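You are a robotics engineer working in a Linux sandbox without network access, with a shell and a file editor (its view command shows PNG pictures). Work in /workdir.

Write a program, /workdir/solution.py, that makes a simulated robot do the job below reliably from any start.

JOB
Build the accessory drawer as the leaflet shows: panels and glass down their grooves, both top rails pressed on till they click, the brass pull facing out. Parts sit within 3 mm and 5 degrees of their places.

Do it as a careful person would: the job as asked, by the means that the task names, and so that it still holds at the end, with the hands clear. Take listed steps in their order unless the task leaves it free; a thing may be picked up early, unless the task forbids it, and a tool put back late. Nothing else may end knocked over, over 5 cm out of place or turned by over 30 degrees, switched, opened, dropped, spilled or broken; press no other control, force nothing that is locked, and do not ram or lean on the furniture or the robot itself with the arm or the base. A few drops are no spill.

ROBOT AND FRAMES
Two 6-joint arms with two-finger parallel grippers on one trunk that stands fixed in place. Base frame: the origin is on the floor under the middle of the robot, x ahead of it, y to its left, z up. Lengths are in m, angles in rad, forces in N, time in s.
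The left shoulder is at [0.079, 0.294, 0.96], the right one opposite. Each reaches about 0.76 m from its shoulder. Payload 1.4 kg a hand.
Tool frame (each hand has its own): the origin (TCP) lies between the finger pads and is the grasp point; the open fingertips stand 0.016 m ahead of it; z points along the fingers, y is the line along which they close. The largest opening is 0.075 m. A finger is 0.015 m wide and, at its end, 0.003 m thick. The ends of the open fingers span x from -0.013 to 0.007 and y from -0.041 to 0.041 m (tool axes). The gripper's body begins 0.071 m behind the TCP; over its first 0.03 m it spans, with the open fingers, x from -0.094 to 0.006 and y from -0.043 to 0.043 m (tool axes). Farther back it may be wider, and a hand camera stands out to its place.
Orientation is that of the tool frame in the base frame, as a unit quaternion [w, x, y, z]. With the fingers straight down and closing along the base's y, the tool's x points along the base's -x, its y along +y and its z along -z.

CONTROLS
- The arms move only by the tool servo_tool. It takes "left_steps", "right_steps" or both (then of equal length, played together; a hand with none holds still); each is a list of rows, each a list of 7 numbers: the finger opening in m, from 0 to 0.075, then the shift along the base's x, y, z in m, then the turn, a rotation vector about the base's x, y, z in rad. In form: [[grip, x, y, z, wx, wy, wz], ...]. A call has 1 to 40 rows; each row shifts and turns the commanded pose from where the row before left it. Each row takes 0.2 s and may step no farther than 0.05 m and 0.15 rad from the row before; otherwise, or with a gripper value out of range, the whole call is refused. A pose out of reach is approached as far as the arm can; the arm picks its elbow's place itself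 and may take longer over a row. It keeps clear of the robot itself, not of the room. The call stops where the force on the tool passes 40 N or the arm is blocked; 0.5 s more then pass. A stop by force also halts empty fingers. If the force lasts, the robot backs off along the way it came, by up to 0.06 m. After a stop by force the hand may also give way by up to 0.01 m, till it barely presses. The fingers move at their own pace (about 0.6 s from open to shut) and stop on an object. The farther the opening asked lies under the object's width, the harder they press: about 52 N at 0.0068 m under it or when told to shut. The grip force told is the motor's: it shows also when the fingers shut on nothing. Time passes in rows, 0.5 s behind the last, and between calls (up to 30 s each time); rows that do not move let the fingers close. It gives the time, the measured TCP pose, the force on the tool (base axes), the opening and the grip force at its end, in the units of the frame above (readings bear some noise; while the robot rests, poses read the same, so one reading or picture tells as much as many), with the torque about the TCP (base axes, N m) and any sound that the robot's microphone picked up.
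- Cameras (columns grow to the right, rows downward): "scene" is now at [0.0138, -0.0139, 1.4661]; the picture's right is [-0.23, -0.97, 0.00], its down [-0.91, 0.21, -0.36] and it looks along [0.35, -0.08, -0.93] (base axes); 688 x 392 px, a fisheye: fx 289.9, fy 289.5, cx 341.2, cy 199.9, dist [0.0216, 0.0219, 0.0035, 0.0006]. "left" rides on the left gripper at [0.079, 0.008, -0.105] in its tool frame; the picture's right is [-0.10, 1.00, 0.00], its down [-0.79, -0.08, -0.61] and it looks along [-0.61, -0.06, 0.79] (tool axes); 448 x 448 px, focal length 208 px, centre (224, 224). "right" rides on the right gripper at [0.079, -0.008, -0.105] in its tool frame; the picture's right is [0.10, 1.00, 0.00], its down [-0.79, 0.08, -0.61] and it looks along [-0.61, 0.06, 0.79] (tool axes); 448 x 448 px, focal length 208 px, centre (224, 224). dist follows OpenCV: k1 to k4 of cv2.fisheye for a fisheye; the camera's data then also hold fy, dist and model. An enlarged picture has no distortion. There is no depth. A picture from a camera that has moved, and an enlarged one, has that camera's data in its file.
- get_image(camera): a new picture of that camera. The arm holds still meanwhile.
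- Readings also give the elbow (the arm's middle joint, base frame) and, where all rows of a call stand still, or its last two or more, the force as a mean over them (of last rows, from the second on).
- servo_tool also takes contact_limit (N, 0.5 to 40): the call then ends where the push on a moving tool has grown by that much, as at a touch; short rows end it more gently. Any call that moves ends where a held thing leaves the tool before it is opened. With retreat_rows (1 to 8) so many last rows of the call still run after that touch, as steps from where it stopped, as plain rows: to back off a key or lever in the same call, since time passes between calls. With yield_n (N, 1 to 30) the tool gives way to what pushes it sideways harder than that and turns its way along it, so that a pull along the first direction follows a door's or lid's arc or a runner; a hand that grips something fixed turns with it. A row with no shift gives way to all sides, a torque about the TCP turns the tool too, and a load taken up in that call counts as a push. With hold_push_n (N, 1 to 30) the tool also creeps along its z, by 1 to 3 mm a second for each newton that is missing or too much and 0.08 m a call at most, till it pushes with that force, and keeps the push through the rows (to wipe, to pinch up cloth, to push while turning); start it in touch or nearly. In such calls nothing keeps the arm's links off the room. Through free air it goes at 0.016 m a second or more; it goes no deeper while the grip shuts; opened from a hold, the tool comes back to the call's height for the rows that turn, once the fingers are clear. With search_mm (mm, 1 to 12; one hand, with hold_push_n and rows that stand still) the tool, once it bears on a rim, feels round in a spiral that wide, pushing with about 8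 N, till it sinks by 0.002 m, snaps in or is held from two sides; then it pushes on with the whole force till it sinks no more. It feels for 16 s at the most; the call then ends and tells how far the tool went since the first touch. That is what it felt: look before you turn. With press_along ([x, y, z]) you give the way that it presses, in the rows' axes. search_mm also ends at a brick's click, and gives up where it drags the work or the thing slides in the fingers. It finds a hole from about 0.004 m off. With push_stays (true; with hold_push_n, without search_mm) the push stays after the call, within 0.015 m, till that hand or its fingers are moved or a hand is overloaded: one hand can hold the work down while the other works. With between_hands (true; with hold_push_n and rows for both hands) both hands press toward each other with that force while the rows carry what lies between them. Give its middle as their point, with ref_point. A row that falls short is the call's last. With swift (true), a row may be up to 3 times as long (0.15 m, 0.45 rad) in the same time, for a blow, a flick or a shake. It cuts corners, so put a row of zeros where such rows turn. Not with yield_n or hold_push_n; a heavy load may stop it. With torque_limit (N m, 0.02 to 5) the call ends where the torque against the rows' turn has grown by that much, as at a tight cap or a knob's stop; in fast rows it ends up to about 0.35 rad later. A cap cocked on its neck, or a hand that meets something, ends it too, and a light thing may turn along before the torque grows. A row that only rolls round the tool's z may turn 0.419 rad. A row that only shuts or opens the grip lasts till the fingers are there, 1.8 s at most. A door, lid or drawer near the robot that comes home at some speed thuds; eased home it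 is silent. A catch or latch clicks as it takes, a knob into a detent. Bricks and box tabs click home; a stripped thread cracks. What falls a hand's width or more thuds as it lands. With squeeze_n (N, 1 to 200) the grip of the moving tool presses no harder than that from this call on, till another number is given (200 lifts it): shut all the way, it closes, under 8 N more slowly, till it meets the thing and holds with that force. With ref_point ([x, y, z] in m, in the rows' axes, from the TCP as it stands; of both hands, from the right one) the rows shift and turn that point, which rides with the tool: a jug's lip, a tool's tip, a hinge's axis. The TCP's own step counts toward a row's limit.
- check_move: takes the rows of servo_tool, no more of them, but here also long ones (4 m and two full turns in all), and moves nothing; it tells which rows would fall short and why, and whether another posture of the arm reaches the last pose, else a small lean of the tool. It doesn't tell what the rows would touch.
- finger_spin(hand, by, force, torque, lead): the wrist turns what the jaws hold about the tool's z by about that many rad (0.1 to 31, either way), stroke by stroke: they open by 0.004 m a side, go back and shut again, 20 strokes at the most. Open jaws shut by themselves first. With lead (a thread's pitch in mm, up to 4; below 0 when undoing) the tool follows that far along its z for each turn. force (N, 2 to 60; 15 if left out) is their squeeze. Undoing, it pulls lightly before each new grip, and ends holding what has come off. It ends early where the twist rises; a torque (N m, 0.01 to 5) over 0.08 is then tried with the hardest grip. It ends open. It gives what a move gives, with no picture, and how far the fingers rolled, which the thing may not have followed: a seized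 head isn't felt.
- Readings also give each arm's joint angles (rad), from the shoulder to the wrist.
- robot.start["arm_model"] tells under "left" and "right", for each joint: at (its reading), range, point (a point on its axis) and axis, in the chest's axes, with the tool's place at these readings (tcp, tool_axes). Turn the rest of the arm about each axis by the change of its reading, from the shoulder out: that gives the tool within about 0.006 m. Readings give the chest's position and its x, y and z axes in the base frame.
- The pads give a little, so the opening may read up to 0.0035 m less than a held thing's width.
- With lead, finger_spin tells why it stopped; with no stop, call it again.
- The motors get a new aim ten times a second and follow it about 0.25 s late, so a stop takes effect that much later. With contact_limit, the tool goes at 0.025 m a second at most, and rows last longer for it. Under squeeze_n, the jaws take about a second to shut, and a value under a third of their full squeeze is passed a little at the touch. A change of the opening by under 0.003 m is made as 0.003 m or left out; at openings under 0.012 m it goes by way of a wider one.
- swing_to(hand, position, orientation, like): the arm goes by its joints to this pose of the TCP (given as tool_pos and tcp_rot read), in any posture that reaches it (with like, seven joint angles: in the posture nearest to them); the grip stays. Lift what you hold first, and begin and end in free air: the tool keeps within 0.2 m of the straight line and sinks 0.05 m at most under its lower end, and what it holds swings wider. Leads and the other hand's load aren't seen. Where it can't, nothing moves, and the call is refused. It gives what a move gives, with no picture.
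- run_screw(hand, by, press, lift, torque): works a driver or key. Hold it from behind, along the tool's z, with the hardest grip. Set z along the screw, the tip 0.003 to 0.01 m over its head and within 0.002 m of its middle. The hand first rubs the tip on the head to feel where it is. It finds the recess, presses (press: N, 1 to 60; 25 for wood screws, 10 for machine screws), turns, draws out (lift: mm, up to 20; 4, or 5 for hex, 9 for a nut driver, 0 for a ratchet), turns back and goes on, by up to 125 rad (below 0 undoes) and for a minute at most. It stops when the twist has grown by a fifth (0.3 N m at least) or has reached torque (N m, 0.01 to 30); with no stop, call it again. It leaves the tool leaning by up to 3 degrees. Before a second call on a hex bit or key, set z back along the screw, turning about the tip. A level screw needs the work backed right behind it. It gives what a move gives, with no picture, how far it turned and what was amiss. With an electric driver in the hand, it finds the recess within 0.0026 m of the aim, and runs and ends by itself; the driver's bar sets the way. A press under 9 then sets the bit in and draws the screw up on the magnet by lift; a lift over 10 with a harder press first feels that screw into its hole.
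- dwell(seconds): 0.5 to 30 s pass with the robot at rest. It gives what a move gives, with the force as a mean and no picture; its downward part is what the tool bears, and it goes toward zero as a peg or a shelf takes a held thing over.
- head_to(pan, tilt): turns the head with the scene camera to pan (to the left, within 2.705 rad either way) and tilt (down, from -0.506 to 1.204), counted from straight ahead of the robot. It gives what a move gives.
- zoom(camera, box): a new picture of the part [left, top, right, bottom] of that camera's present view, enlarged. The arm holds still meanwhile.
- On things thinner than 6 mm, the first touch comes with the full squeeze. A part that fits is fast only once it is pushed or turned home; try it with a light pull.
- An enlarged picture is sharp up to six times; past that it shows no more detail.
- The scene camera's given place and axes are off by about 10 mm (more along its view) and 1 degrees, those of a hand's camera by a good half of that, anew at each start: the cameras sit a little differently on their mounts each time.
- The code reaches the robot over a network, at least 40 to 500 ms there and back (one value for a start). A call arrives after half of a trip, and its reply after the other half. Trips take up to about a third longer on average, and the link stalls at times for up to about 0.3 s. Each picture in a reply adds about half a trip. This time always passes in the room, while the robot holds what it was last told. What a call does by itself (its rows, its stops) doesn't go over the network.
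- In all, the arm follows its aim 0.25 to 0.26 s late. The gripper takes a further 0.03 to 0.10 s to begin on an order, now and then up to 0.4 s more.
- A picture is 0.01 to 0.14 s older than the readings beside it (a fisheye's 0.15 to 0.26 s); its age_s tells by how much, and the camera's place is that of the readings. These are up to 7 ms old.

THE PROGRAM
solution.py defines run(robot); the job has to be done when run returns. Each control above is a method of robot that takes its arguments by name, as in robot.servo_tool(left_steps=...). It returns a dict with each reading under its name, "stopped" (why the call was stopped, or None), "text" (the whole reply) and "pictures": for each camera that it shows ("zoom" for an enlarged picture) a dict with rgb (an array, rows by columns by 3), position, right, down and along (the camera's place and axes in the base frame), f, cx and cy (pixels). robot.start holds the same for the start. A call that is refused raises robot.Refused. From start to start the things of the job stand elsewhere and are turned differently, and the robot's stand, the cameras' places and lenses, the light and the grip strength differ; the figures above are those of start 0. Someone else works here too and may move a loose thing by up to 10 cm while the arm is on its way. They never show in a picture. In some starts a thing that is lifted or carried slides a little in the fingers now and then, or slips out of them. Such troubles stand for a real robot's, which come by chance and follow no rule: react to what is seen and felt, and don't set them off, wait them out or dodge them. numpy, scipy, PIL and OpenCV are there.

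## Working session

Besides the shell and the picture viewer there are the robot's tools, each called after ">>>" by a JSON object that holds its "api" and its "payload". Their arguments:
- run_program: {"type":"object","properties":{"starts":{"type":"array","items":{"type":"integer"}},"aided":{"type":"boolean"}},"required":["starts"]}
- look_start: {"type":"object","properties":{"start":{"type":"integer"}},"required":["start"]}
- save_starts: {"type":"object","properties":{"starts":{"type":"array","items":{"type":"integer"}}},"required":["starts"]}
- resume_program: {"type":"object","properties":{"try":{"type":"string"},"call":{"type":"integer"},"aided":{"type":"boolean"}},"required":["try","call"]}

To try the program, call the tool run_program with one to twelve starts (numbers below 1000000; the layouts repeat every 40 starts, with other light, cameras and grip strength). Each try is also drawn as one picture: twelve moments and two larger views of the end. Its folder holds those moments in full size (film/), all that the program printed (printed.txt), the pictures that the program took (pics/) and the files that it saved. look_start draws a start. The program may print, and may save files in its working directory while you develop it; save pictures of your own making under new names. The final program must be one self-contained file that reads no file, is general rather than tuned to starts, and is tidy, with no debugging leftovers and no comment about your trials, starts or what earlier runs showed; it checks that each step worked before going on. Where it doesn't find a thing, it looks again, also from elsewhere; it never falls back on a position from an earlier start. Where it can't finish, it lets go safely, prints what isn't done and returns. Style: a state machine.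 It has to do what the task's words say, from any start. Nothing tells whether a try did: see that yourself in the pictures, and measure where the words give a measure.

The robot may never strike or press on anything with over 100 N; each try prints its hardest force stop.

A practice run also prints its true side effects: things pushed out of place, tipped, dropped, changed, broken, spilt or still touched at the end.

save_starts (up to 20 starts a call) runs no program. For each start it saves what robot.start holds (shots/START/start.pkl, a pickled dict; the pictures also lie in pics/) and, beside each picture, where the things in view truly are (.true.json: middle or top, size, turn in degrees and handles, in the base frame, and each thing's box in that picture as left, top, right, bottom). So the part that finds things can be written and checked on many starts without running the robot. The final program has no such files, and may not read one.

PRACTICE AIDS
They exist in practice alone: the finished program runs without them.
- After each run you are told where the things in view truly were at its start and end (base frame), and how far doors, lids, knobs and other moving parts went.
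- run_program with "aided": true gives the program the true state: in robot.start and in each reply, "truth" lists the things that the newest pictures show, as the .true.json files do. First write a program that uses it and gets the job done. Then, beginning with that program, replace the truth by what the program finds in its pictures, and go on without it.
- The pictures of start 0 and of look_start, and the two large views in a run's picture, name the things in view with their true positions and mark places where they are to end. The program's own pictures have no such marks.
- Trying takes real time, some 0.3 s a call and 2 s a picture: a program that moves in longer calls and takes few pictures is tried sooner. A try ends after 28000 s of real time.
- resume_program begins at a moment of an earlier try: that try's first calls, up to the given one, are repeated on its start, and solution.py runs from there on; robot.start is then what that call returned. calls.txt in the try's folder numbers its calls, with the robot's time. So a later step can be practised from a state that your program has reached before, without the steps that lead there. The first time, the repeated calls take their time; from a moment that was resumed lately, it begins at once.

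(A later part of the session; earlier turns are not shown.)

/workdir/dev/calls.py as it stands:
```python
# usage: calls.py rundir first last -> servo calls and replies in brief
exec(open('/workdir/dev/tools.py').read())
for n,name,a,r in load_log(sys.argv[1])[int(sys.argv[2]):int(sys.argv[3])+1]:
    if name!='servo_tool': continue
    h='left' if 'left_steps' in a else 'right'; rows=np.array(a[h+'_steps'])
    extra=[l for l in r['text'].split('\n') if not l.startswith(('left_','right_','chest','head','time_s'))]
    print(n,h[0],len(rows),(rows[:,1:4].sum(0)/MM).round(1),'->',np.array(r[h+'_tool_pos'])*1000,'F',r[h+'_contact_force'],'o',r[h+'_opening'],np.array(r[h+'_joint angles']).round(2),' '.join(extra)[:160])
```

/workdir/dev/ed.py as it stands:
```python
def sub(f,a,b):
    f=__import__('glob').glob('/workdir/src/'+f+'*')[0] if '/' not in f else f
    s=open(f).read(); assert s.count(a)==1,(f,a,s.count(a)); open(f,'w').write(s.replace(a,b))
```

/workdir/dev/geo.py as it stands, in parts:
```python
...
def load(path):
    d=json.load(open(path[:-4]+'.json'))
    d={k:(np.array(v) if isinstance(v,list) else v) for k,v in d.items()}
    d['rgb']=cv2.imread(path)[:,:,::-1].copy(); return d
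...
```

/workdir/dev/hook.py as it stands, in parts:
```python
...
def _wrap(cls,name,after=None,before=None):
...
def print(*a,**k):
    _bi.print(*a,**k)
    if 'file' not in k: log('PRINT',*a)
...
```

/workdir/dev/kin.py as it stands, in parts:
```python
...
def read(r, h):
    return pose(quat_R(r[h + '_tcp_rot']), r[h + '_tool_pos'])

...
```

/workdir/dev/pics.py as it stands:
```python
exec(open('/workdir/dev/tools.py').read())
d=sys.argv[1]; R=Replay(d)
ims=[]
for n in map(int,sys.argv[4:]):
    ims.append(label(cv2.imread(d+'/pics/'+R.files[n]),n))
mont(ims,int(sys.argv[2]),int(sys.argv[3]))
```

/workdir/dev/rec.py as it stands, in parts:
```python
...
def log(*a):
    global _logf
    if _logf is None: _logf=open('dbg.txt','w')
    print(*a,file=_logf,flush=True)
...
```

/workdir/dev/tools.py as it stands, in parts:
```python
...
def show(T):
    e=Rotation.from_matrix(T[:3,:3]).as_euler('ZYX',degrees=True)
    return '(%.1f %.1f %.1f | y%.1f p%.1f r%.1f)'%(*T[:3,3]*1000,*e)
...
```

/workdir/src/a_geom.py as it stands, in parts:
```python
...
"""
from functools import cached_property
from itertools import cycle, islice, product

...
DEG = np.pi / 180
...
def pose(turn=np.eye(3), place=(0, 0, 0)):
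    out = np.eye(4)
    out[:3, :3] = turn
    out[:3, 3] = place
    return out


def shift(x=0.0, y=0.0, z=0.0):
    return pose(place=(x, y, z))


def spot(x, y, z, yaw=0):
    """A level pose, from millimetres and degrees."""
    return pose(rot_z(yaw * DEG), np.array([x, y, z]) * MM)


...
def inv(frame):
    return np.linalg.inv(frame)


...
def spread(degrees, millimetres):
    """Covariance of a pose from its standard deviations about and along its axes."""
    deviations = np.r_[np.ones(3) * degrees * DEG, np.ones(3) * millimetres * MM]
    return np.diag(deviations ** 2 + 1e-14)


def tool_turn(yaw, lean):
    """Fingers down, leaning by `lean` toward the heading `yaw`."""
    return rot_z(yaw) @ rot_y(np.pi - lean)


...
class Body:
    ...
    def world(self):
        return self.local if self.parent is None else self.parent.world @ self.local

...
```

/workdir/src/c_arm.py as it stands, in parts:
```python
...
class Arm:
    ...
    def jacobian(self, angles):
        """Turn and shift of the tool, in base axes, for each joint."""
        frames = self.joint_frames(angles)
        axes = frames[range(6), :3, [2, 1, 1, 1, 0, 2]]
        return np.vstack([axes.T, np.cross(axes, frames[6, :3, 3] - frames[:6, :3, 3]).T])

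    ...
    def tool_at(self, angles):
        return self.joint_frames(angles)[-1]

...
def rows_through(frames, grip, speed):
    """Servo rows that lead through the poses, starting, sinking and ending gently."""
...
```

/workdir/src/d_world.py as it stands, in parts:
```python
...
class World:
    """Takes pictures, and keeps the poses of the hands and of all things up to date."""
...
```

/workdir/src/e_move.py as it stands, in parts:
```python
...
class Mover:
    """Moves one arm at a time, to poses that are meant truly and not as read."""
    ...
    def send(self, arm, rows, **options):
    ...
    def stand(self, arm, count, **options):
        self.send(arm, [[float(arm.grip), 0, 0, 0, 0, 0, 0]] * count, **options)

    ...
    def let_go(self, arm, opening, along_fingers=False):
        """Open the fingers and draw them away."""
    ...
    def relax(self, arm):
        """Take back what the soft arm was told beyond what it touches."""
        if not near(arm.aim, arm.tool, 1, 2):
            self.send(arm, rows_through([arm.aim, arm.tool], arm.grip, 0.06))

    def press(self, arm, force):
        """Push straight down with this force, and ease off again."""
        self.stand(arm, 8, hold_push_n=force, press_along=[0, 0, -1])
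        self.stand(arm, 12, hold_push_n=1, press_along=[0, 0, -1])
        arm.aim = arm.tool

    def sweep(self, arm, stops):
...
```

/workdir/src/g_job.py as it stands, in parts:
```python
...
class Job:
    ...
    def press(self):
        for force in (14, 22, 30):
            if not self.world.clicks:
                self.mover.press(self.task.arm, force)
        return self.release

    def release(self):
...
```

```bash
cd /workdir && cat src/c_arm.py; cat dev/hook.py | cut -c1-220; cat dev/rec.py | head -50
```

```text
# ---------------------------------------------------------------- arms

class Arm:
    """Kinematics of one arm, and how its true pose differs from its readings."""
    JOINTS = [0, 1, 3, 4, 5, 6]
    DRIFT = spread(0.7, 2.0)

    def __init__(self, name, start):
        self.name = name
        self.side = 1 if name == 'left' else -1
        self.measure_links(start['arm_model'][name], np.array(start['chest position']))
        self.hand = Body(palm_shape())
        self.fingers = [Body(finger_shape(s), self.hand) for s in (1, -1)]
        self.lens = start['pictures'][name]
        self.camera = Body(Shape([block(-12, 12, -12, 12, -26, -2)], coarse=12), self.hand)
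        self.camera.expect(inv(self.told(start)) @ told_pose(self.lens), spread(0.5, [4, 4, 8]))
        sizes = zip(self.lengths / MM, (45, 38, 40), (45, 38, 90))
        self.links = [Body(Shape([block(-back, half, -half, half, -30, length + 35)], coarse=40))
                      for length, half, back in sizes]
        self.bodies = [self.hand, self.camera] + self.fingers + self.links
        self.error = np.zeros(24)
        self.error_cov = np.diag(np.r_[(np.array([0.5, 0.6, 0.6, 1.5, 1.5, 2.0]) * DEG) ** 2,
                                       np.diag(spread([0.2, 0.2, 0.8], [7, 7, 1.5])), np.diag(spread(1.5, 3)), np.diag(self.DRIFT)])
        self.angles = self.solve(self.told(start))
        self.load = None
        self.grip = WIDEST
        self.update(start)
        self.aim = self.tool

    def measure_links(self, model, chest):
        points, axes = np.array(model['point']) + chest, np.array(model['axis'])
        tool = pose(np.array(model['tool_axes']).T, model['tcp'] + chest)
        wrist = points[6] + axes[6] * ((points[5] - points[6]) @ axes[6])
        self.base = np.r_[points[0, :2], points[1, 2]]
        self.shoulder = norm(points[1, :2] - points[0, :2])
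        self.lengths = norm(np.diff([points[1], points[3], points[4], wrist], axis=0))
        self.wrist = apply(inv(tool), wrist[None])[0]
        angles = self.solve(tool)
        signs = np.sign((axes[self.JOINTS] * self.jacobian(angles)[:3].T).sum(1))
        room = (np.array(model['range']) - np.array(model['at'])[:, None])[self.JOINTS]
        self.limits = np.sort(angles[:, None] + signs[:, None] * room, 1)
        self.limits[2, 0] = 0.3

    def told(self, reading):
        w, x, y, z = reading[self.name + '_tcp_rot']
        return pose(Rotation.from_quat([x, y, z, w]).as_matrix(), reading[self.name + '_tool_pos'])

    def solve(self, tools):
        """Joint angles that give these tool poses."""
        turn = tools[..., :3, :3]
        x, y, z = np.moveaxis(tools[..., :3, 3] + turn @ self.wrist - self.base, -1, 0)
        heading = np.arctan2(y, x)
        c, s = np.cos(heading), np.sin(heading)
        across = c[..., None] * turn[..., 1, :] - s[..., None] * turn[..., 0, :]
        pitch = np.arctan2(c * turn[..., 0, 2] + s * turn[..., 1, 2], turn[..., 2, 2]) % (2 * np.pi)
        upper, fore, last = self.lengths
        out, up = np.hypot(x, y) - self.shoulder - last * np.sin(pitch), z - last * np.cos(pitch)
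        elbow = np.arccos(np.clip((out ** 2 + up ** 2 - upper ** 2 - fore ** 2) / (2 * upper * fore), -1, 1))
        shoulder = np.arctan2(out, up) - np.arctan2(fore * np.sin(elbow), upper + fore * np.cos(elbow))
        return np.stack([heading, shoulder, elbow, pitch - shoulder - elbow,
                         -np.arcsin(np.clip(across[..., 2], -1, 1)), np.arctan2(across[..., 0], across[..., 1])], -1)

    def joint_frames(self, angles):
        """Frames of the six joints and of the tool."""
        steps = [pose(rot_z(angles[0]), self.base), pose(rot_y(angles[1]), (self.shoulder, 0, 0)),
                 pose(rot_y(angles[2]), (0, 0, self.lengths[0])), pose(rot_y(angles[3]), (0, 0, self.lengths[1])),
                 pose(rot_x(angles[4]), (0, 0, self.lengths[2])), pose(rot_z(angles[5])), shift(*-self.wrist)]
        frames = steps[:1]
        for step in steps[1:]:
            frames.append(frames[-1] @ step)
        return np.array(frames)

    def jacobian(self, angles):
        """Turn and shift of the tool, in base axes, for each joint."""
        frames = self.joint_frames(angles)
        axes = frames[range(6), :3, [2, 1, 1, 1, 0, 2]]
        return np.vstack([axes.T, np.cross(axes, frames[6, :3, 3] - frames[:6, :3, 3]).T])

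    def room(self, angles):
        """How far the joints are from their ends."""
        return np.minimum(angles - self.limits[:, 0], self.limits[:, 1] - angles).min(-1)

    def strain(self, tools):
        """A cost that grows as these tool poses near the end of the arm's reach."""
        room = self.room(self.solve(tools))
        return np.where(room > 0.06, (np.maximum(0.4 - room, 0) / 0.12) ** 2, np.inf)

    def elbow_is_out(self, tool):
        """Whether the elbow keeps away from the trunk at this tool pose."""
        x, y, _ = self.joint_frames(self.solve(tool))[2, :3, 3]
        return x > 0.08 or abs(y) > 0.22

    def within_reach(self, tool):
        """Joint angles for the reading that brings the hand truly nearest to this pose."""
        return self.nearest_angles(self.reading_for(tool))

    def nearest_angles(self, tool):
        """Joint angles for this reading, or for the nearest that the joints allow."""
        angles, bounds = self.solve(tool), (self.limits + [0.02, -0.02]).T
        if self.room(angles) > 0.02:
            return angles
        return least_squares(lambda tried: to_twist(inv(tool) @ self.tool_at(tried)) * np.repeat([0.15, 1], 3),
                             np.clip(angles, *bounds), bounds=bounds, method='dogbox', max_nfev=8).x

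    def tool_at(self, angles):
        return self.joint_frames(angles)[-1]

    def error_map(self, tool):
        """How joint, base, tool and passing errors displace the tool, in its own axes."""
        return np.hstack([twist_map(pose(tool[:3, :3])) @ self.jacobian(self.solve(tool)),
                          twist_map(shift(-0.4, 0, -BOARD_TOP) @ tool), np.eye(6), np.eye(6)])

    def correction(self, tool):
        return from_twist(self.error_map(tool) @ self.error)

    def reading_for(self, tool):
        """The reading at which the hand truly is at this pose."""
        return tool @ inv(self.correction(tool @ inv(self.correction(tool))))

    def update(self, reading):
        self.tool = self.told(reading)
        self.opening = reading[self.name + '_opening']
        self.force = np.array(reading.get(self.name + '_mean force', reading[self.name + '_contact_force']))
        before, self.angles = self.angles, self.solve(self.tool)
        kept = np.r_[np.ones(18), np.full(6, np.exp(-norm(self.angles - before) / 0.5))]
        self.error = self.error * kept
        self.error_cov = self.error_cov * np.outer(kept, kept)
        self.error_cov[18:, 18:] += self.DRIFT * (1.001 - kept[-1] ** 2)
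        for finger, s in zip(self.fingers, (1, -1)):
            finger.local = shift(y=s * self.opening / 2)
        for link, frame in zip(self.links, self.joint_frames(self.angles)[1:]):
            link.local = frame
        self.predict()

    def predict(self):
        effect = self.error_map(self.tool)
        self.hand.expect(self.tool @ self.correction(self.tool), effect @ self.error_cov @ effect.T)

    def loosen(self, cov):
        self.error_cov[18:, 18:] += cov
        self.predict()

    def learn(self):
        """Take the hand's fitted pose into the error model."""
        hand, effect = self.hand, self.error_map(self.tool)
        self.error_cov[18:, 18:] += hand.prior_cov - effect @ self.error_cov @ effect.T
        gain = self.error_cov @ effect.T @ inv(hand.prior_cov)
        self.error = self.error + gain @ (to_twist(inv(self.tool) @ hand.local) - to_twist(inv(self.tool) @ hand.prior))
        self.error_cov = self.error_cov + gain @ (hand.cov - hand.prior_cov) @ gain.T
        self.error_cov = (self.error_cov + self.error_cov.T) / 2
        self.loosen(0.02 * self.DRIFT)

    def hull(self, opening):
        """Points on the gripper, in the tool's frame."""
        return np.vstack([f.shape.hull + [0, s * opening / 2, 0] for f, s in zip(self.fingers, (1, -1))]
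                         + [self.hand.shape.hull, apply(self.camera.local, self.camera.shape.hull)])

    @property
    def laden_hull(self):
        points = self.hull(max(self.opening, self.grip))
        return np.vstack([points, apply(self.load.local, self.load.shape.hull)]) if self.load else points

    def posed(self, angles):
        """The arm's bodies as they would stand at these joint angles."""
        frames = self.joint_frames(angles)
        hand = Body(self.hand.shape, None, frames[-1])
        return ([hand] + [Body(body.shape, hand, body.local) for body in [self.camera] + self.fingers]
                + [Body(link.shape, None, frame) for link, frame in zip(self.links, frames[1:])])

    @property
    def rest_angles(self):
        return np.array([1.25 * self.side, -0.35, 1.85, 1.2, 0.0, 0.0])

    @property
    def parked(self):
        return norm(self.angles - self.rest_angles) < 0.2


def rows_through(frames, grip, speed):
    """Servo rows that lead through the poses, starting, sinking and ending gently."""
    frames = np.array(frames)
    turns, shifts = Rotation.from_matrix(frames[:, :3, :3]), np.diff(frames[:, :3, 3], axis=0)
    steps = np.max([norm(shifts), (turns[1:] * turns[:-1].inv()).magnitude() / 3, -shifts[:, 2] * speed / 0.08], 0)
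    marks = np.r_[0, np.cumsum(steps + 1e-9)]
    count = int(marks[-1] / (0.2 * speed)) + (4 if marks[-1] > 0.1 * speed else 2)
    pace = np.minimum(np.minimum(np.arange(count) + 1, count - np.arange(count)), 3)
    rows, last = [], frames[0]
    for at in np.interp(np.cumsum(pace) / pace.sum() * marks[-1], marks, np.arange(len(marks))):
        k = min(int(at), len(frames) - 2)
        frame = between(frames[k], frames[k + 1], at - k)
        rows.append([float(v) for v in (grip, *(frame - last)[:3, 3], *rotvec(frame[:3, :3] @ last[:3, :3].T))])
        last = frame
    return rows


np.set_printoptions(precision=2,suppress=True,linewidth=170)
import functools as _ft
def _wrap(cls,name,after=None,before=None):
    f=getattr(cls,name)
    @_ft.wraps(f)
    def g(s,*a,**k):
        if before: before(s,*a,**k)
        r=f(s,*a,**k)
        if after: after(s,r,*a,**k)
        return r
    setattr(cls,name,g)
def _nm(b): return getattr(b,'name','board')
_fits=[]
_wrap(World,'fit',lambda w,r,*a: _fits.append(r))
def _obs(w,shows,views,marks,thing=None,doubts=None):
    arms=[a for a in w.arms if any(v.camera is a.camera for v in views)]
    k=int(len(_fits)>1 and _fits[1].support()-0.04>_fits[0].support()); fit=w._last=_fits[k]
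    sup=lambda bs:'/'.join('%02.0f'%(100*fit.support(bs,[v])) for v in views)
    log('  ',w.robot.n,'obs'+['','n','W'][len(_fits)-1+k],' '.join(a.name[0]+tw(inv(a.tool)@a.hand.world) for a in arms),'M',sup(marks),*(['T',sup([thing]),'d'+tw(inv(thing.prior)@thing.local)] if thing else []))
_wrap(World,'observe',_obs,lambda *a: _fits.clear())
_wrap(World,'best_pose',lambda w,r,b,fr,d,v: log('  ',w.robot.n,'best',_nm(b),'%.2f'%r,show(b.world)),lambda *a: _fits.clear())
_wrap(World,'listen',lambda w,r,rd: log('  ',w.robot.n,'HEARD',rd['heard']) if rd.get('heard') else None)
def _task(p,t):
    if t: log(type(t).__name__.upper().replace('TRANSFER','TASK'),t.thing.name,t.arm.name,'to',t.base and _nm(t.base),'take',show(t.take),*([] if t.goal is None else ['goal',show(t.goal if t.goal.ndim==2 else t.goal[-1])
_wrap(Job,'approach',None,lambda j: (log(j.robot.n,'%.0fs'%j.robot.t,'APPROACH'), j.task.giver and (_task(0,j.task),log('   meeting',show(j.task.thing.world)))))
_wrap(Planner,'next_transfer',_task)
_wrap(Mover,'can_travel',lambda m,r,a,t: log('   lookout',r and show(t)))
_wrap(Job,'measure',lambda j,r,d=None: log('      OFF',(j.offset/MM).ravel().round(1),'roll %.1f'%(to_twist(inv(j.task.over_goal(0))@j.task.thing.world)[0]/DEG),'lead',((j.task.arm.aim-j.task.arm.tool)[:3,3]/MM).round(0)
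_wrap(Mover,'set_grip',lambda m,r,a,o: log('   grip',a.opening))
_wrap(Mover,'stand',lambda m,r,a,c,**k: log('   push',k['hold_push_n'],a.force,show(a.tool)) if k.get('hold_push_n') else None)
for _n,_f in list(vars(Job).items()):
    if callable(_f) and _f.__code__.co_argcount==1 and _n not in ('run','check_load') and not hasattr(_f,'__wrapped__'):
        _wrap(Job,_n,None,lambda j,_n=_n: log(j.robot.n,'%.0fs'%j.robot.t,_n.upper()))
import builtins as _bi
def print(*a,**k):
    _bi.print(*a,**k)
    if 'file' not in k: log('PRINT',*a)
def run(robot):
    global JOB
    JOB=Job(Recorder(robot))
    try: JOB.run()
    except Exception:
        import traceback; log(traceback.format_exc()); print('CRASH',traceback.format_exc()[-300:])
import pickle as _pk, time as _tm
class Recorder:
    def __init__(s,robot):
        s._r=robot; s.start=robot.start; s.Refused=robot.Refused; s.n=0; s.f=open('log.pkl','wb'); s.truth={}; s.t=0
        s._put('start',{},robot.start)
    def _put(s,name,args,r):
        r=dict(r); r['pictures']={c:{k:v for k,v in p.items() if k!='rgb'} for c,p in r.get('pictures',{}).items()}
        s.t=r.get('time_s',s.t)
        _pk.dump((s.n,name,args,r),s.f); s.f.flush()
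    def __getattr__(s,name):
        def call(**a):
            s.n+=1
            try: r=getattr(s._r,name)(**a)
            except s.Refused as e:
                s._put(name,a,{'refused':str(e)}); raise
            s._put(name,a,r); return r
        return call
def show(T):
    e=Rotation.from_matrix(T[:3,:3]).as_euler('ZYX',degrees=True)
    return '(%.1f %.1f %.1f | y%.1f p%.1f r%.1f)'%(*T[:3,3]*1000,*e)
def tw(T):
    t=to_twist(T); return '[%.1f %.1f %.1f|%.1f %.1f %.1f]'%(*t[:3]/DEG,*t[3:]/MM)
def sd(c):
    t=np.sqrt(np.diag(c)); return '<%.2f %.2f %.2f deg %.2f %.2f %.2f mm>'%(*t[:3]/DEG,*t[3:]/MM)
_logf=None
def log(*a):
    global _logf
    if _logf is None: _logf=open('dbg.txt','w')
    print(*a,file=_logf,flush=True)
np.set_printoptions(precision=2,suppress=True,linewidth=170)
```

```bash
cd /workdir && python3 - <<'E'
exec(open('dev/ed.py').read())
sub('c_', """    DRIFT = spread(0.7, 2.0)
""", """    STIFFNESS = np.array([80, 80, 80, 10, 10, 10])
    DRIFT = spread(0.7, 2.0)
""")
sub('c_', """    def room(self, angles):
""", """    def wound_up(self, point, force):
        \"\"\"The command under which the soft joints exert this force on a point that does not give way.\"\"\"
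        wrench = np.r_[np.cross(point - self.hand.world[:3, 3], force), force]
        angles = self.angles + wrench @ self.jacobian(self.angles) / self.STIFFNESS
        return self.tool_at(angles.clip(*(self.limits + [0.02, -0.02]).T))

    def room(self, angles):
""")
sub('e_', '''        """Push straight down with this force, and ease off again."""
        self.stand(arm, 8, hold_push_n=force, press_along=[0, 0, -1])
        self.stand(arm, 12, hold_push_n=1, press_along=[0, 0, -1])
        arm.aim = arm.tool
''', '''        """Push the load straight down with this force."""
        aim = arm.wound_up(arm.load.world[:3, 3], [0, 0, -force])
        self.send(arm, rows_through([arm.aim, aim], arm.grip, 0.03))
''')
E
grep -n "stand(\|options" src/*.py
cat > dev/e9.py <<'E'
def run(robot):
    w=World(robot); m=Mover(w); a=w.arms[0]; a.grip=0
    a.aim=shift(0,-0.001,-0.009)@a.tool
    p=w.parts[5]; p.parent=a.hand; p.local=inv(spot(10.7,0,11.7)@pose(tool_turn(np.pi,42*DEG))); a.load=p
    print(show(p.world))
    for f in (6,10,14,18,22,26,30,34,38):
        try: m.press(a,f)
        except Trouble as t: print(t)
        print(f,a.force,show(a.tool),show(a.aim),w.clicks)
    m.relax(a); print(a.force,show(a.tool),show(a.aim))
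    m.relax(a); print(a.force,show(a.tool),show(a.aim))
    m.let_go(a,0.037); print(a.force,show(a.tool),show(a.aim))
E
dev/mk dev/e9.py
```

```text
src/e_move.py:13:    def send(self, arm, rows, **options):
src/e_move.py:16:            reply = self.world.robot.servo_tool(**{arm.name + '_steps': batch}, **options)
src/e_move.py:24:    def stand(self, arm, count, **options):
src/e_move.py:25:        self.send(arm, [[float(arm.grip), 0, 0, 0, 0, 0, 0]] * count, **options)
src/e_move.py:29:        self.stand(arm, 2)
src/f_plan.py:244:        options = []
src/f_plan.py:247:            options.append((cost.min(), kind(panel, arm, grasps, cost.argmin(), *goal)))
src/f_plan.py:248:        return min(options, key=lambda option: option[0])
src/f_plan.py:275:        grasps, options = self.grasps[panel], []
src/f_plan.py:278:            options += [(cost[k], Transfer(panel, arm, grasps, k, world.drawer, seat @ turn, panel.ENTRY)) for k in np.argsort(cost)[:25]]
src/f_plan.py:281:            options += [(cost + 2 * self.EXTRA_MOVE, Transfer(panel, arm, ends, k)) for k, cost in enumerate(ends.cost)]
src/f_plan.py:282:        return [(cost, task) for cost, task in options if cost < self.HOPELESS
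src/f_plan.py:292:        gives, options = frames @ inv(panel.local), self.next_holds(held)
src/f_plan.py:295:                          for cost, task in options]).ravel()
src/f_plan.py:297:            task, k = options[index // len(frames)][1], index % len(frames)
src/f_plan.py:342:        world, options = self.world, []
src/f_plan.py:355:                    options.append((cost, Transfer(world.drawer, arm, grasps, k, world.board, path[:count])))
src/f_plan.py:356:        return min(options, key=lambda option: option[0])[1] if options else None
src/f_plan.py:381:        options = [self.to_seat(part, seat @ part.TURNS)]
src/f_plan.py:382:        if options[0][0] > self.EXTRA_MOVE and not isinstance(part, Panel):
src/f_plan.py:383:            options.append(self.to_board(part, [seat], drawer))
src/f_plan.py:384:        if options[0][0] > (4 * self.EXTRA_MOVE if part.fallen else self.HOPELESS) and isinstance(part, Panel):
src/f_plan.py:385:            options += self.pick_up(part)
src/f_plan.py:386:        return min(options, key=lambda option: option[0])[1] or self.make_room(part)
src/f_plan.py:402:        options = []
src/f_plan.py:418:                options.append((blur + 1.5 * abs(broadside - 0.8) + awkward + 15 * behind_arm + 2 * used, tool, bodies))
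src/f_plan.py:421:        for _, tool, bodies in sorted(options, key=lambda option: option[0]):
```

>>> {"api": "resume_program", "payload": {"try": "029_start80", "call": 417, "aided": true}}

```text
start 80: the program crashed; ended at 587 s after 0 calls; force stops 0; side effects: gd rail0 is still touched; picture: runs/030_start80/film.png
truly, at the start (base frame, m): drawer floor middle [0.565, 0.002, 0.796], turned -85.0 degrees; side panel middle [0.561, 0.221, 0.784], turned -91.0 degrees; side panel middle [0.562, 0.286, 0.784], turned -91.0 degrees; back panel middle [0.525, -0.274, 0.784], turned -1.0 degrees; glass pane middle [0.526, -0.209, 0.784], turned -1.0 degrees; brass pull middle [0.369, 0.165, 0.756], turned 153.0 degrees; top rail middle [0.587, 0.441, 0.754], turned -157.0 degrees; top rail middle [0.532, -0.432, 0.754], turned 68.0 degrees; grey work board middle [0.529, 0.006, 0.752], turned -91.0 degrees
truly, at the end (base frame, m): drawer floor middle [0.531, 0.002, 0.796], turned -135.0 degrees; side panel middle [0.433, -0.097, 0.8], turned -135.0 degrees; side panel middle [0.63, 0.1, 0.8], turned -135.0 degrees; back panel middle [0.602, -0.067, 0.8], turned 45.0 degrees; glass pane middle [0.46, 0.071, 0.8], turned 45.0 degrees; brass pull middle [0.369, 0.165, 0.756], turned 153.0 degrees; top rail middle [0.629, 0.101, 0.843], turned -135.0 degrees; top rail middle [0.433, -0.096, 0.842], turned 45.0 degrees; grey work board middle [0.529, 0.007, 0.752], turned -91.0 degrees; olive lounge shorts middle [0.849, 0.234, 0.77], its own corners (two of the hem, then the upper outer ends) [[0.898, 0.226, 0.741], [0.894, 0.337, 0.741], [0.778, 0.359, 0.744], [0.752, 0.218, 0.743]], the middle of its top edge [0.826, 0.316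, 0.741], 19% lying open; white lounge t-shirt middle [0.838, -0.083, 0.784], its own corners (two of the hem, then the upper outer ends) [[0.932, -0.075, 0.743], [0.828, -0.101, 0.742], [0.919, 0.046, 0.752], [0.907, -0.142, 0.741]], the middle of its top edge [0.728, -0.051, 0.745], 12% lying open; drawer leaflet middle [0.86, -0.402, 0.873], turned -95.0 degrees
Traceback (most recent call last):
  File "solution.py", line 2434, in run
    w=World(robot); m=Mover(w); a=w.arms[0]; a.grip=0
  File "solution.py", line 1149, in __init__
    self.arms = [Arm(name, robot.start) for name in HANDS]
                 ~~~^^^^^^^^^^^^^^^^^^^
  File "solution.py", line 754, in __init__
    self.lens = start['pictures'][name]
                ~~~~~~~~~~~~~~~~~^^^^^^
KeyError: 'left'
```

```bash
cd /workdir && sed -i 's/^    w=World(robot); m=Mover/    robot.start["pictures"]={c:robot.get_image(camera=c)["pictures"][c] for c in HANDS}\n    w=World(robot); m=Mover/' dev/e9.py && dev/mk dev/e9.py
```

```text
(no output)
```

>>> {"api": "resume_program", "payload": {"try": "029_start80", "call": 417, "aided": true}}

```text
start 80: the program ran to its end; ended at 621 s after 13 calls; force stops 0; side effects: none; picture: runs/031_start80/film.png
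truly, at the start (base frame, m): drawer floor middle [0.565, 0.002, 0.796], turned -85.0 degrees; side panel middle [0.561, 0.221, 0.784], turned -91.0 degrees; side panel middle [0.562, 0.286, 0.784], turned -91.0 degrees; back panel middle [0.525, -0.274, 0.784], turned -1.0 degrees; glass pane middle [0.526, -0.209, 0.784], turned -1.0 degrees; brass pull middle [0.369, 0.165, 0.756], turned 153.0 degrees; top rail middle [0.587, 0.441, 0.754], turned -157.0 degrees; top rail middle [0.532, -0.432, 0.754], turned 68.0 degrees; grey work board middle [0.529, 0.006, 0.752], turned -91.0 degrees
truly, at the end (base frame, m): drawer floor middle [0.529, 0.003, 0.796], turned -134.0 degrees; side panel middle [0.432, -0.097, 0.8], turned -134.0 degrees; side panel middle [0.627, 0.103, 0.8], turned -134.0 degrees; back panel middle [0.601, -0.065, 0.8], turned 46.0 degrees; glass pane middle [0.458, 0.071, 0.8], turned 46.0 degrees; brass pull middle [0.368, 0.165, 0.756], turned 153.0 degrees; top rail middle [0.626, 0.103, 0.842], turned -134.0 degrees; top rail middle [0.432, -0.096, 0.842], turned 46.0 degrees; grey work board middle [0.528, 0.007, 0.752], turned -91.0 degrees; olive lounge shorts middle [0.849, 0.234, 0.77], its own corners (two of the hem, then the upper outer ends) [[0.898, 0.226, 0.741], [0.894, 0.337, 0.741], [0.778, 0.359, 0.744], [0.752, 0.218, 0.743]], the middle of its top edge [0.826, 0.316, 0.741], 19% lying open; white lounge t-shirt middle [0.838, -0.083, 0.784], its own corners (two of the hem, then the upper outer ends) [[0.932, -0.075, 0.743], [0.828, -0.101, 0.742], [0.919, 0.046, 0.752], [0.907, -0.142, 0.741]], the middle of its top edge [0.728, -0.051, 0.745], 12% lying open; drawer leaflet middle [0.86, -0.402, 0.873], turned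 -95.0 degrees
(633.0 99.3 840.5 | y133.7 p-0.5 r-0.0)
6 [-8.6  2.7  4.5] (625.1 109.5 850.7 | y134.0 p41.4 r-179.9) (599.0 117.8 810.6 | y136.8 p33.8 r-176.1) 0
10 [-4.4  1.6  8.3] (623.9 109.6 849.4 | y134.3 p41.1 r-179.5) (578.6 127.9 784.2 | y138.6 p28.6 r-173.8) 0
14 [-2.2  1.1 13.4] (622.7 110.7 847.5 | y134.5 p40.7 r-179.4) (556.7 136.0 760.7 | y139.8 p23.1 r-171.7) 0
18 [-1.5 -0.5 17.7] (621.8 111.2 845.5 | y134.2 p40.4 r-179.6) (533.8 145.3 739.3 | y140.7 p17.6 r-170.1) 1
22 [-3.3  0.5 20. ] (619.6 112.5 842.4 | y134.5 p39.9 r-179.5) (510.1 154.2 720.0 | y140.9 p12.3 r-168.8) 1
26 [ 2.9 -1.6 23.8] (617.5 112.7 836.5 | y134.7 p39.5 r-179.1) (485.2 163.8 703.1 | y141.2 p6.9 r-167.4) 1
30 [ 3.6 -1.  29.6] (616.9 113.0 834.7 | y134.7 p39.4 r-179.0) (459.8 172.9 685.9 | y141.2 p1.7 r-166.0) 1
the left arm was stopped: stopped in row 9 (left hand): the arm was blocked; the commanded pose is now the measured one
34 [-11.6   1.8   1.7] (624.8 108.3 850.2 | y133.3 p43.0 r179.5) (624.8 108.3 850.2 | y133.3 p43.0 r179.5) 1
the left arm was stopped: stopped in row 40 (left hand): the arm was blocked; the commanded pose is now the measured one
38 [-3.   1.2  2. ] (622.0 109.4 850.5 | y134.1 p42.5 r179.7) (622.0 109.4 850.5 | y134.1 p42.5 r179.7) 1
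[-3.   1.2  2. ] (622.0 109.4 850.5 | y134.1 p42.5 r179.7) (622.0 109.4 850.5 | y134.1 p42.5 r179.7)
[-3.   1.2  2. ] (622.0 109.4 850.5 | y134.1 p42.5 r179.7) (622.0 109.4 850.5 | y134.1 p42.5 r179.7)
[-1.3  0.2 -2.1] (612.5 113.1 884.3 | y135.4 p38.9 r-178.5) (612.5 113.1 884.3 | y135.4 p38.9 r-178.5)
```

```bash
cd /workdir && python3 - <<'E'
exec(open('dev/ed.py').read())
sub('g_', """        for force in (14, 22, 30):
            if not self.world.clicks:
                self.mover.press(self.task.arm, force)
        return self.release
""", """        \"\"\"Press harder and harder until it clicks, or until the arm can do no more.\"\"\"
        with suppress(Trouble):
            for force in range(10, 31, 4):
                if not self.world.clicks:
                    self.mover.press(self.task.arm, force)
        self.mover.relax(self.task.arm)
        return self.release
""")
sub('a_', "from functools import cached_property\n", "from contextlib import suppress\nfrom functools import cached_property\n")
sub('e_', "def send(self, arm, rows, **options):", "def send(self, arm, rows):")
sub('e_', ": batch}, **options)", ": batch})")
sub('e_', """    def stand(self, arm, count, **options):
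        self.send(arm, [[float(arm.grip), 0, 0, 0, 0, 0, 0]] * count, **options)

""", "")
sub('e_', "        self.stand(arm, 2)\n", "        self.send(arm, [[float(arm.grip), 0, 0, 0, 0, 0, 0]] * 2)\n")
s=open('dev/hook.py').read()
s=s.replace("""_wrap(Mover,'stand',lambda m,r,a,c,**k: log('   push',k['hold_push_n'],a.force,show(a.tool)) if k.get('hold_push_n') else None)""","""_wrap(Mover,'press',lambda m,r,a,f: log('   push',f,a.force,show(a.tool),show(a.aim)))
_wrap(Arm,'update',lambda a,r,rd: setattr(a,'force',np.array(rd[a.name+'_contact_force'])))""")
open('dev/hook.py','w').write(s)
E
grep -n "\.force" src/*.py
awk '/TASK second side/{f=1} /TASK glass/{f=0} f' runs/029_start74/dbg.txt | grep -E "TASK|OFF|ENTER|LOWER|PRINT|lookout|CHECK" | cut -c1-130 | awk '/ENTER/{print prev; e=1; next} /OFF/{split($0,a," "); prev=$0; if(e&&($0~/ [67][0-9]\.[0-9 ] .* [67][0-2]?[0-9]?\.[0-9 ]\]/)&&($0~/ (6[0-9]|7[0-2])\./))print "   E",$0; next} {print}' | cut -c1-100 | head -100
```

```text
src/c_arm.py:130:        self.force = np.array(reading.get(self.name + '_mean force', reading[self.name + '_contact_force']))
TASK second side panel left to drawer floor take (-3.9 0.0 23.0 | y180.0 p14.0 r180.0) goal (139.0 0
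PRINT carry: the left arm was stopped: stopped in row 4 (left hand): the held thing left the tool; t
TASK second side panel left to None take (-0.0 7.5 0.0 | y-180.0 p0.0 r-90.0)
   lookout (437.1 -77.8 941.3 | y60.2 p20.0 r110.3)
TASK second side panel right to None take (79.0 0.0 0.0 | y0.0 p-90.0 r0.0)
   lookout (428.1 -139.0 991.1 | y149.6 p-23.1 r133.9)
TASK second side panel left to drawer floor take (-3.9 0.0 23.0 | y180.0 p14.0 r180.0) goal (139.0 0
   lookout (258.4 -332.0 904.0 | y-175.9 p11.1 r134.9)
      OFF [-0.1  0.1 76.9 -0.1 -0.1 75.2] roll -0.0 lead [-0. -1. -4.] inhand [-0.4 -1.1 -0.1|-3.0 2
   E       OFF [ 4.3  1.7 71.8  4.3  1.2 72.1] roll 0.5 lead [ -1.   3. -16.] inhand [-0.3 -0.5 -0.1
      OFF [-1.4 -1.1 78.4 -1.4 -1.4 78.4] roll 0.0 lead [ 1. -0. -2.] inhand [-0.2 -0.2 -0.3|-3.1 0.
   E       OFF [-1.1 -0.1 68.1 -1.1 -0.3 70.1] roll 0.1 lead [  1.  -0. -10.] inhand [-0.2 -0.1 -0.1
   E       OFF [-0.9  0.1 66.  -1.  -0.3 70.1] roll 0.1 lead [  1.  -1. -18.] inhand [-0.2 -0.4 -0.2
   E       OFF [-0.8  0.2 63.3 -0.9 -0.2 70. ] roll 0.1 lead [  1.  -2. -24.] inhand [-0.1 -0.8 -0.2
      OFF [-1.4 -1.4 74.5 -1.4 -1.6 73.5] roll -0.0 lead [-0.  0. -3.] inhand [0.3 0.1 -0.0|-4.4 1.3
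   E       OFF [ 2.1  0.1 66.8  2.1 -0.3 68.8] roll 0.4 lead [ -1.   2. -10.] inhand [0.4 0.1 -0.1|-
   E       OFF [ 2.1  0.1 64.8  2.  -0.2 68.6] roll 0.4 lead [ -1.   2. -17.] inhand [0.4 0.1 -0.1|-
   E       OFF [ 2.7  0.1 63.3  2.6 -0.2 68.6] roll 0.5 lead [ -0.   2. -22.] inhand [0.4 0.1 -0.1|-
      OFF [-2.7 -1.8 75.5 -2.7 -1.8 75.3] roll -0.3 lead [-1. -1. -4.] inhand [0.6 -1.3 0.1|-4.2 1.2
   E       OFF [-1.7 -1.5 67.4 -1.7 -1.6 68.1] roll -0.1 lead [ -0.  -1. -11.] inhand [0.6 -1.4 0.0|
   E       OFF [-0.7 -0.9 65.3 -0.8 -1.5 68.4] roll -0.0 lead [  0.  -0. -17.] inhand [0.6 -1.4 0.1|
   E       OFF [ 2.9  0.7 62.1  2.8 -0.1 68.6] roll 0.3 lead [ -0.   2. -23.] inhand [0.6 -1.5 0.0|-
      OFF [-1.1 -1.  77.6 -1.1 -0.9 77.6] roll 0.3 lead [ 0. -1. -5.] inhand [0.6 -1.4 0.2|-4.6 2.4 
   E       OFF [-0.3 -0.5 67.  -0.3 -0.5 68.2] roll 0.5 lead [ -0.  -0. -12.] inhand [0.6 -1.6 0.0|-
   E       OFF [ 0.2 -0.2 64.8  0.2 -0.4 68.3] roll 0.6 lead [ -0.  -1. -18.] inhand [0.5 -1.7 0.0|-
   E       OFF [ 0.8  0.  63.7  0.7 -0.4 68.5] roll 0.7 lead [  0.  -0. -24.] inhand [0.5 -1.8 0.1|-
PRINT enter: the second side panel does not go in
   lookout (258.0 -333.1 904.0 | y-175.9 p11.1 r134.9)
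      OFF [ 0.3 -0.5 74.8  0.3 -0.6 74.6] roll -0.2 lead [0. 0. 2.] inhand [0.1 -2.1 0.0|-4.2 1.1 -9
   E       OFF [ 2.   0.4 66.5  2.   0.3 68.2] roll 0.3 lead [ 0.  1. -5.] inhand [0.2 -2.2 0.1|-4.1
   E       OFF [ 2.1  0.6 64.7  2.1  0.4 68.3] roll 0.5 lead [  0.   1. -11.] inhand [0.2 -2.2 -0.0|
   E       OFF [ 2.3  0.7 63.6  2.3  0.4 68.2] roll 0.5 lead [  0.   1. -17.] inhand [0.3 -2.2 -0.0|
      OFF [-1.6 -0.4 76.4 -1.6 -0.7 76.1] roll -0.0 lead [ 0. -0. -1.] inhand [0.3 -2.0 0.1|-4.4 1.3
   E       OFF [ 1.4  1.1 66.4  1.4  0.7 68. ] roll 0.4 lead [-1.  2. -8.] inhand [0.4 -2.2 -0.0|-4.
   E       OFF [ 1.6  1.2 64.8  1.6  0.7 68.2] roll 0.5 lead [ -0.   1. -14.] inhand [0.4 -2.3 -0.0|
   E       OFF [ 2.   1.3 62.6  1.9  0.8 68.1] roll 0.4 lead [ -0.   1. -19.] inhand [0.3 -2.5 -0.0|
      OFF [-0.9 -0.3 77.6 -0.9 -0.3 78.8] roll 0.2 lead [-1. -0. -1.] inhand [0.3 -2.5 0.0|-4.1 1.6 
   E       OFF [ 0.6  0.3 65.5  0.6  0.3 68.3] roll 0.5 lead [-0.  0. -8.] inhand [0.4 -2.7 0.1|-4.1
   E       OFF [ 1.   0.4 64.3  1.   0.4 68.4] roll 0.6 lead [ -0.   0. -14.] inhand [0.4 -2.7 0.1|-
   E       OFF [ 1.   0.5 61.6  0.9  0.5 68. ] roll 0.6 lead [ -1.  -0. -19.] inhand [0.3 -3.0 -0.1|
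      OFF [-1.6 -1.6 77.3 -1.6 -1.5 76.9] roll 0.0 lead [ 1. -0. -1.] inhand [0.4 -3.0 -0.0|-4.1 2.2
   E       OFF [-0.4 -1.  67.1 -0.4 -0.9 68.4] roll 0.3 lead [ 0.  0. -9.] inhand [0.4 -3.2 -0.0|-3.
   E       OFF [-0.3 -1.  65.1 -0.3 -0.8 68.3] roll 0.4 lead [  0.  -0. -16.] inhand [0.4 -3.3 -0.0|
   E       OFF [-0.3 -1.  61.6 -0.4 -0.6 67.4] roll 0.4 lead [  0.  -1. -20.] inhand [0.4 -4.1 0.0|-
      OFF [-1.3 -1.1 77.  -1.3 -1.3 77.1] roll 0.0 lead [ 1. -1. -1.] inhand [0.5 -4.4 0.0|-3.4 2.0 
   E       OFF [-0.1 -0.7 66.9 -0.1 -0.9 68.4] roll 0.2 lead [ 1. -0. -9.] inhand [0.5 -4.6 -0.0|-3.
   E       OFF [ 1.8  0.6 64.2  1.7  0.4 68.2] roll 0.6 lead [ -0.   1. -15.] inhand [0.5 -4.7 -0.0|
   E       OFF [ 2.6  0.7 63.   2.5  0.4 68.5] roll 0.6 lead [  0.   1. -20.] inhand [0.5 -4.8 0.0|-
PRINT enter: the second side panel does not go in
   lookout (257.9 -334.4 904.0 | y-175.9 p11.1 r134.9)
      OFF [-0.9 -0.  77.2 -0.9  0.1 76.6] roll -0.0 lead [ 1. -0. -1.] inhand [0.1 -5.2 -0.0|-1.3 0.
   E       OFF [ 0.   0.4 67.6  0.   0.4 68.9] roll 0.3 lead [ 0.  0. -9.] inhand [0.2 -5.3 -0.2|-1.
   E       OFF [ 0.1  0.4 65.5  0.1  0.5 68.8] roll 0.5 lead [  0.  -0. -16.] inhand [0.2 -5.3 -0.1|
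   E       OFF [ 2.8  2.2 62.5  2.7  2.2 68.6] roll 0.8 lead [ -0.   2. -21.] inhand [0.2 -5.4 -0.0|
      OFF [-2.1 -1.5 74.8 -2.1 -2.1 74.5] roll -0.2 lead [-1. -0.  0.] inhand [0.1 -5.2 0.0|-2.7 1.4
   E       OFF [-2.3 -1.7 68.3 -2.3 -2.2 68.7] roll 0.1 lead [-1. -1. -8.] inhand [0.3 -5.3 -0.0|-2.
   E       OFF [-1.4 -1.  66.  -1.4 -2.  68.8] roll 0.5 lead [ -1.  -1. -15.] inhand [0.3 -5.3 -0.0|
   E       OFF [-1.3 -0.5 64.6 -1.3 -2.  68.7] roll 0.6 lead [ -1.  -1. -21.] inhand [0.2 -5.4 -0.0|
      OFF [ 0.2 -0.5 76.6  0.2 -0.3 76.5] roll -0.1 lead [-0.  0. -1.] inhand [0.3 -5.4 -0.1|-2.4 1.
   E       OFF [-0.  -0.8 67.4 -0.  -0.6 68.8] roll 0.1 lead [ 0. -1. -9.] inhand [0.4 -5.5 -0.0|-2.
   E       OFF [ 0.3 -0.7 65.7  0.3 -0.5 68.5] roll 0.2 lead [  0.  -1. -16.] inhand [0.4 -5.7 0.0|-
   E       OFF [ 0.4 -0.6 63.9  0.4 -0.4 68.5] roll 0.3 lead [  1.  -1. -22.] inhand [0.4 -5.8 -0.1|
      OFF [-0.4 -0.7 77.7 -0.4 -0.3 79.4] roll -0.2 lead [-0. -1. -2.] inhand [0.3 -5.7 -0.0|-2.8 1.
   E       OFF [ 0.1 -0.4 65.4  0.  -0.1 68.3] roll 0.0 lead [-1. -1. -9.] inhand [0.4 -5.8 -0.1|-2.
   E       OFF [ 0.9 -0.1 64.2  0.8  0.1 68.4] roll 0.2 lead [ -0.  -1. -15.] inhand [0.4 -5.9 0.0|-
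   E       OFF [ 1.3  0.1 63.5  1.2  0.1 68.5] roll 0.3 lead [  0.  -1. -20.] inhand [0.4 -5.9 0.1|-
      OFF [-1.  -0.5 77.1 -1.  -0.8 77.3] roll -0.4 lead [-1. -1. -1.] inhand [0.4 -5.9 0.0|-2.3 1.6
   E       OFF [-0.7 -0.5 66.8 -0.7 -0.9 68.6] roll -0.2 lead [-0. -1. -8.] inhand [0.5 -6.0 0.0|-2.
   E       OFF [-0.7 -0.4 65.6 -0.7 -0.8 68.4] roll -0.0 lead [  0.  -1. -15.] inhand [0.5 -6.2 0.0|
   E       OFF [-0.2 -0.3 63.5 -0.2 -0.7 68.5] roll 0.0 lead [  0.  -1. -20.] inhand [0.4 -6.4 -0.0|
PRINT enter: the second side panel does not go in
   lookout (380.1 -16.3 880.8 | y-120.0 p53.0 r-180.0)
      OFF [-0.8 -0.  17.8 -0.8 -0.7 16.7] roll -0.0 lead [ 0. -0.  2.] inhand [-0.5 -7.1 -0.1|5.4 1.
      OFF [ 0.   0.9 17.6  0.   0.6 16.9] roll 0.2 lead [ 0. -0.  5.] inhand [-0.6 -7.0 -0.1|5.3 1.8
      OFF [ 1.2  0.5 20.7  1.2  0.2 20.3] roll 0.1 lead [ 1. -1.  2.] inhand [-0.5 -6.9 -0.1|5.4 1.4
      OFF [ 0.   0.1 17.7  0.   0.3 16.9] roll 0.1 lead [ 2. -1.  4.] inhand [-0.5 -6.6 0.0|5.4 1.5 
786 907s LOWER
TASK second side panel left to drawer floor take (-9.2 0.0 22.5 | y180.0 p35.0 r180.0) goal (139.0 0
   lookout (257.7 -335.6 904.0 | y-175.9 p11.1 r134.9)
      OFF [-0.1 -0.1 76.  -0.1 -0.9 76.4] roll -0.2 lead [1. 1. 1.] inhand [-0.0 0.9 0.0|-2.4 0.7 0.
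   E       OFF [ 0.   0.2 60.9  0.  -0.5 61.3] roll 0.2 lead [ 0.  1. -0.] inhand [-0.0 0.9 -0.1|-2.
846 991s LOWER
853 1001s CHECK
```

```bash
cd /workdir && grep -n -B1 "OFF \[ 0.4 -0.6 63.9" runs/029_start74/dbg.txt | cut -c1-120; n=$(grep -B1 "OFF \[ 0.4 -0.6 63.9" runs/029_start74/dbg.txt | head -1 | awk '{print $1}'); python3 dev/pics.py runs/029_start74 3 560 $((n-2)) $((n-1)) $n; python3 dev/calls.py runs/029_start74 $((n-16)) $n | cut -c1-250
```

```text
420-   619 obs r[2.6 -1.8 -3.7|0.2 -19.3 -11.9] M 90/86/89 T 89/81/82 d[0.0 -0.1 -0.1|-0.0 0.2 0.5]
421:      OFF [ 0.4 -0.6 63.9  0.4 -0.4 68.5] roll 0.3 lead [  1.  -1. -22.] inhand [0.4 -5.8 -0.1|-2.5 2.0 -9.9]
604 l 2 [-0.2  1.  -2.4] -> [ 231.5 -131.3  912.6] F [0.4, -0.4, -0.8] o 0.0073 [ 1.19  0.85  0.    0.88  1.28  1.45 -0.49] left joints allow a turn about the tool's z of: [1.571, -2.618]
608 l 6 [ -0.   -0.2 -16.6] -> [ 231.1 -130.3  904.1] F [0.4, -3.0, 3.8] o 0.0073 [ 1.19  0.83  0.    0.94  1.22  1.45 -0.49] left joints allow a turn about the tool's z of: [1.571, -2.618]
612 l 5 [-0.  -0.1 -8.1] -> [ 230.8 -130.5  902.7] F [2.5, -3.6, 6.9] o 0.0073 [ 1.19  0.82  0.    0.96  1.21  1.44 -0.49] left joints allow a turn about the tool's z of: [1.571, -2.618]
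616 l 5 [-0.  -0.1 -7.1] -> [ 230.6 -130.2  901.4] F [-1.0, -0.6, 6.8] o 0.0073 [ 1.19  0.81  0.    0.99  1.18  1.44 -0.49] left joints allow a turn about the tool's z of: [1.571, -2.618]
```

View /tmp/a.png

```text
The path /tmp/a.png does not exist. Please provide a valid path.
```

```bash
cd /workdir && python3 dev/pics.py runs/029_start74 3 560 617 618 619 && ls -la /tmp/a.png
```

```text
-rw-r--r-- 1 agent agent 1157145 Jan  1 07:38 /tmp/a.png
```

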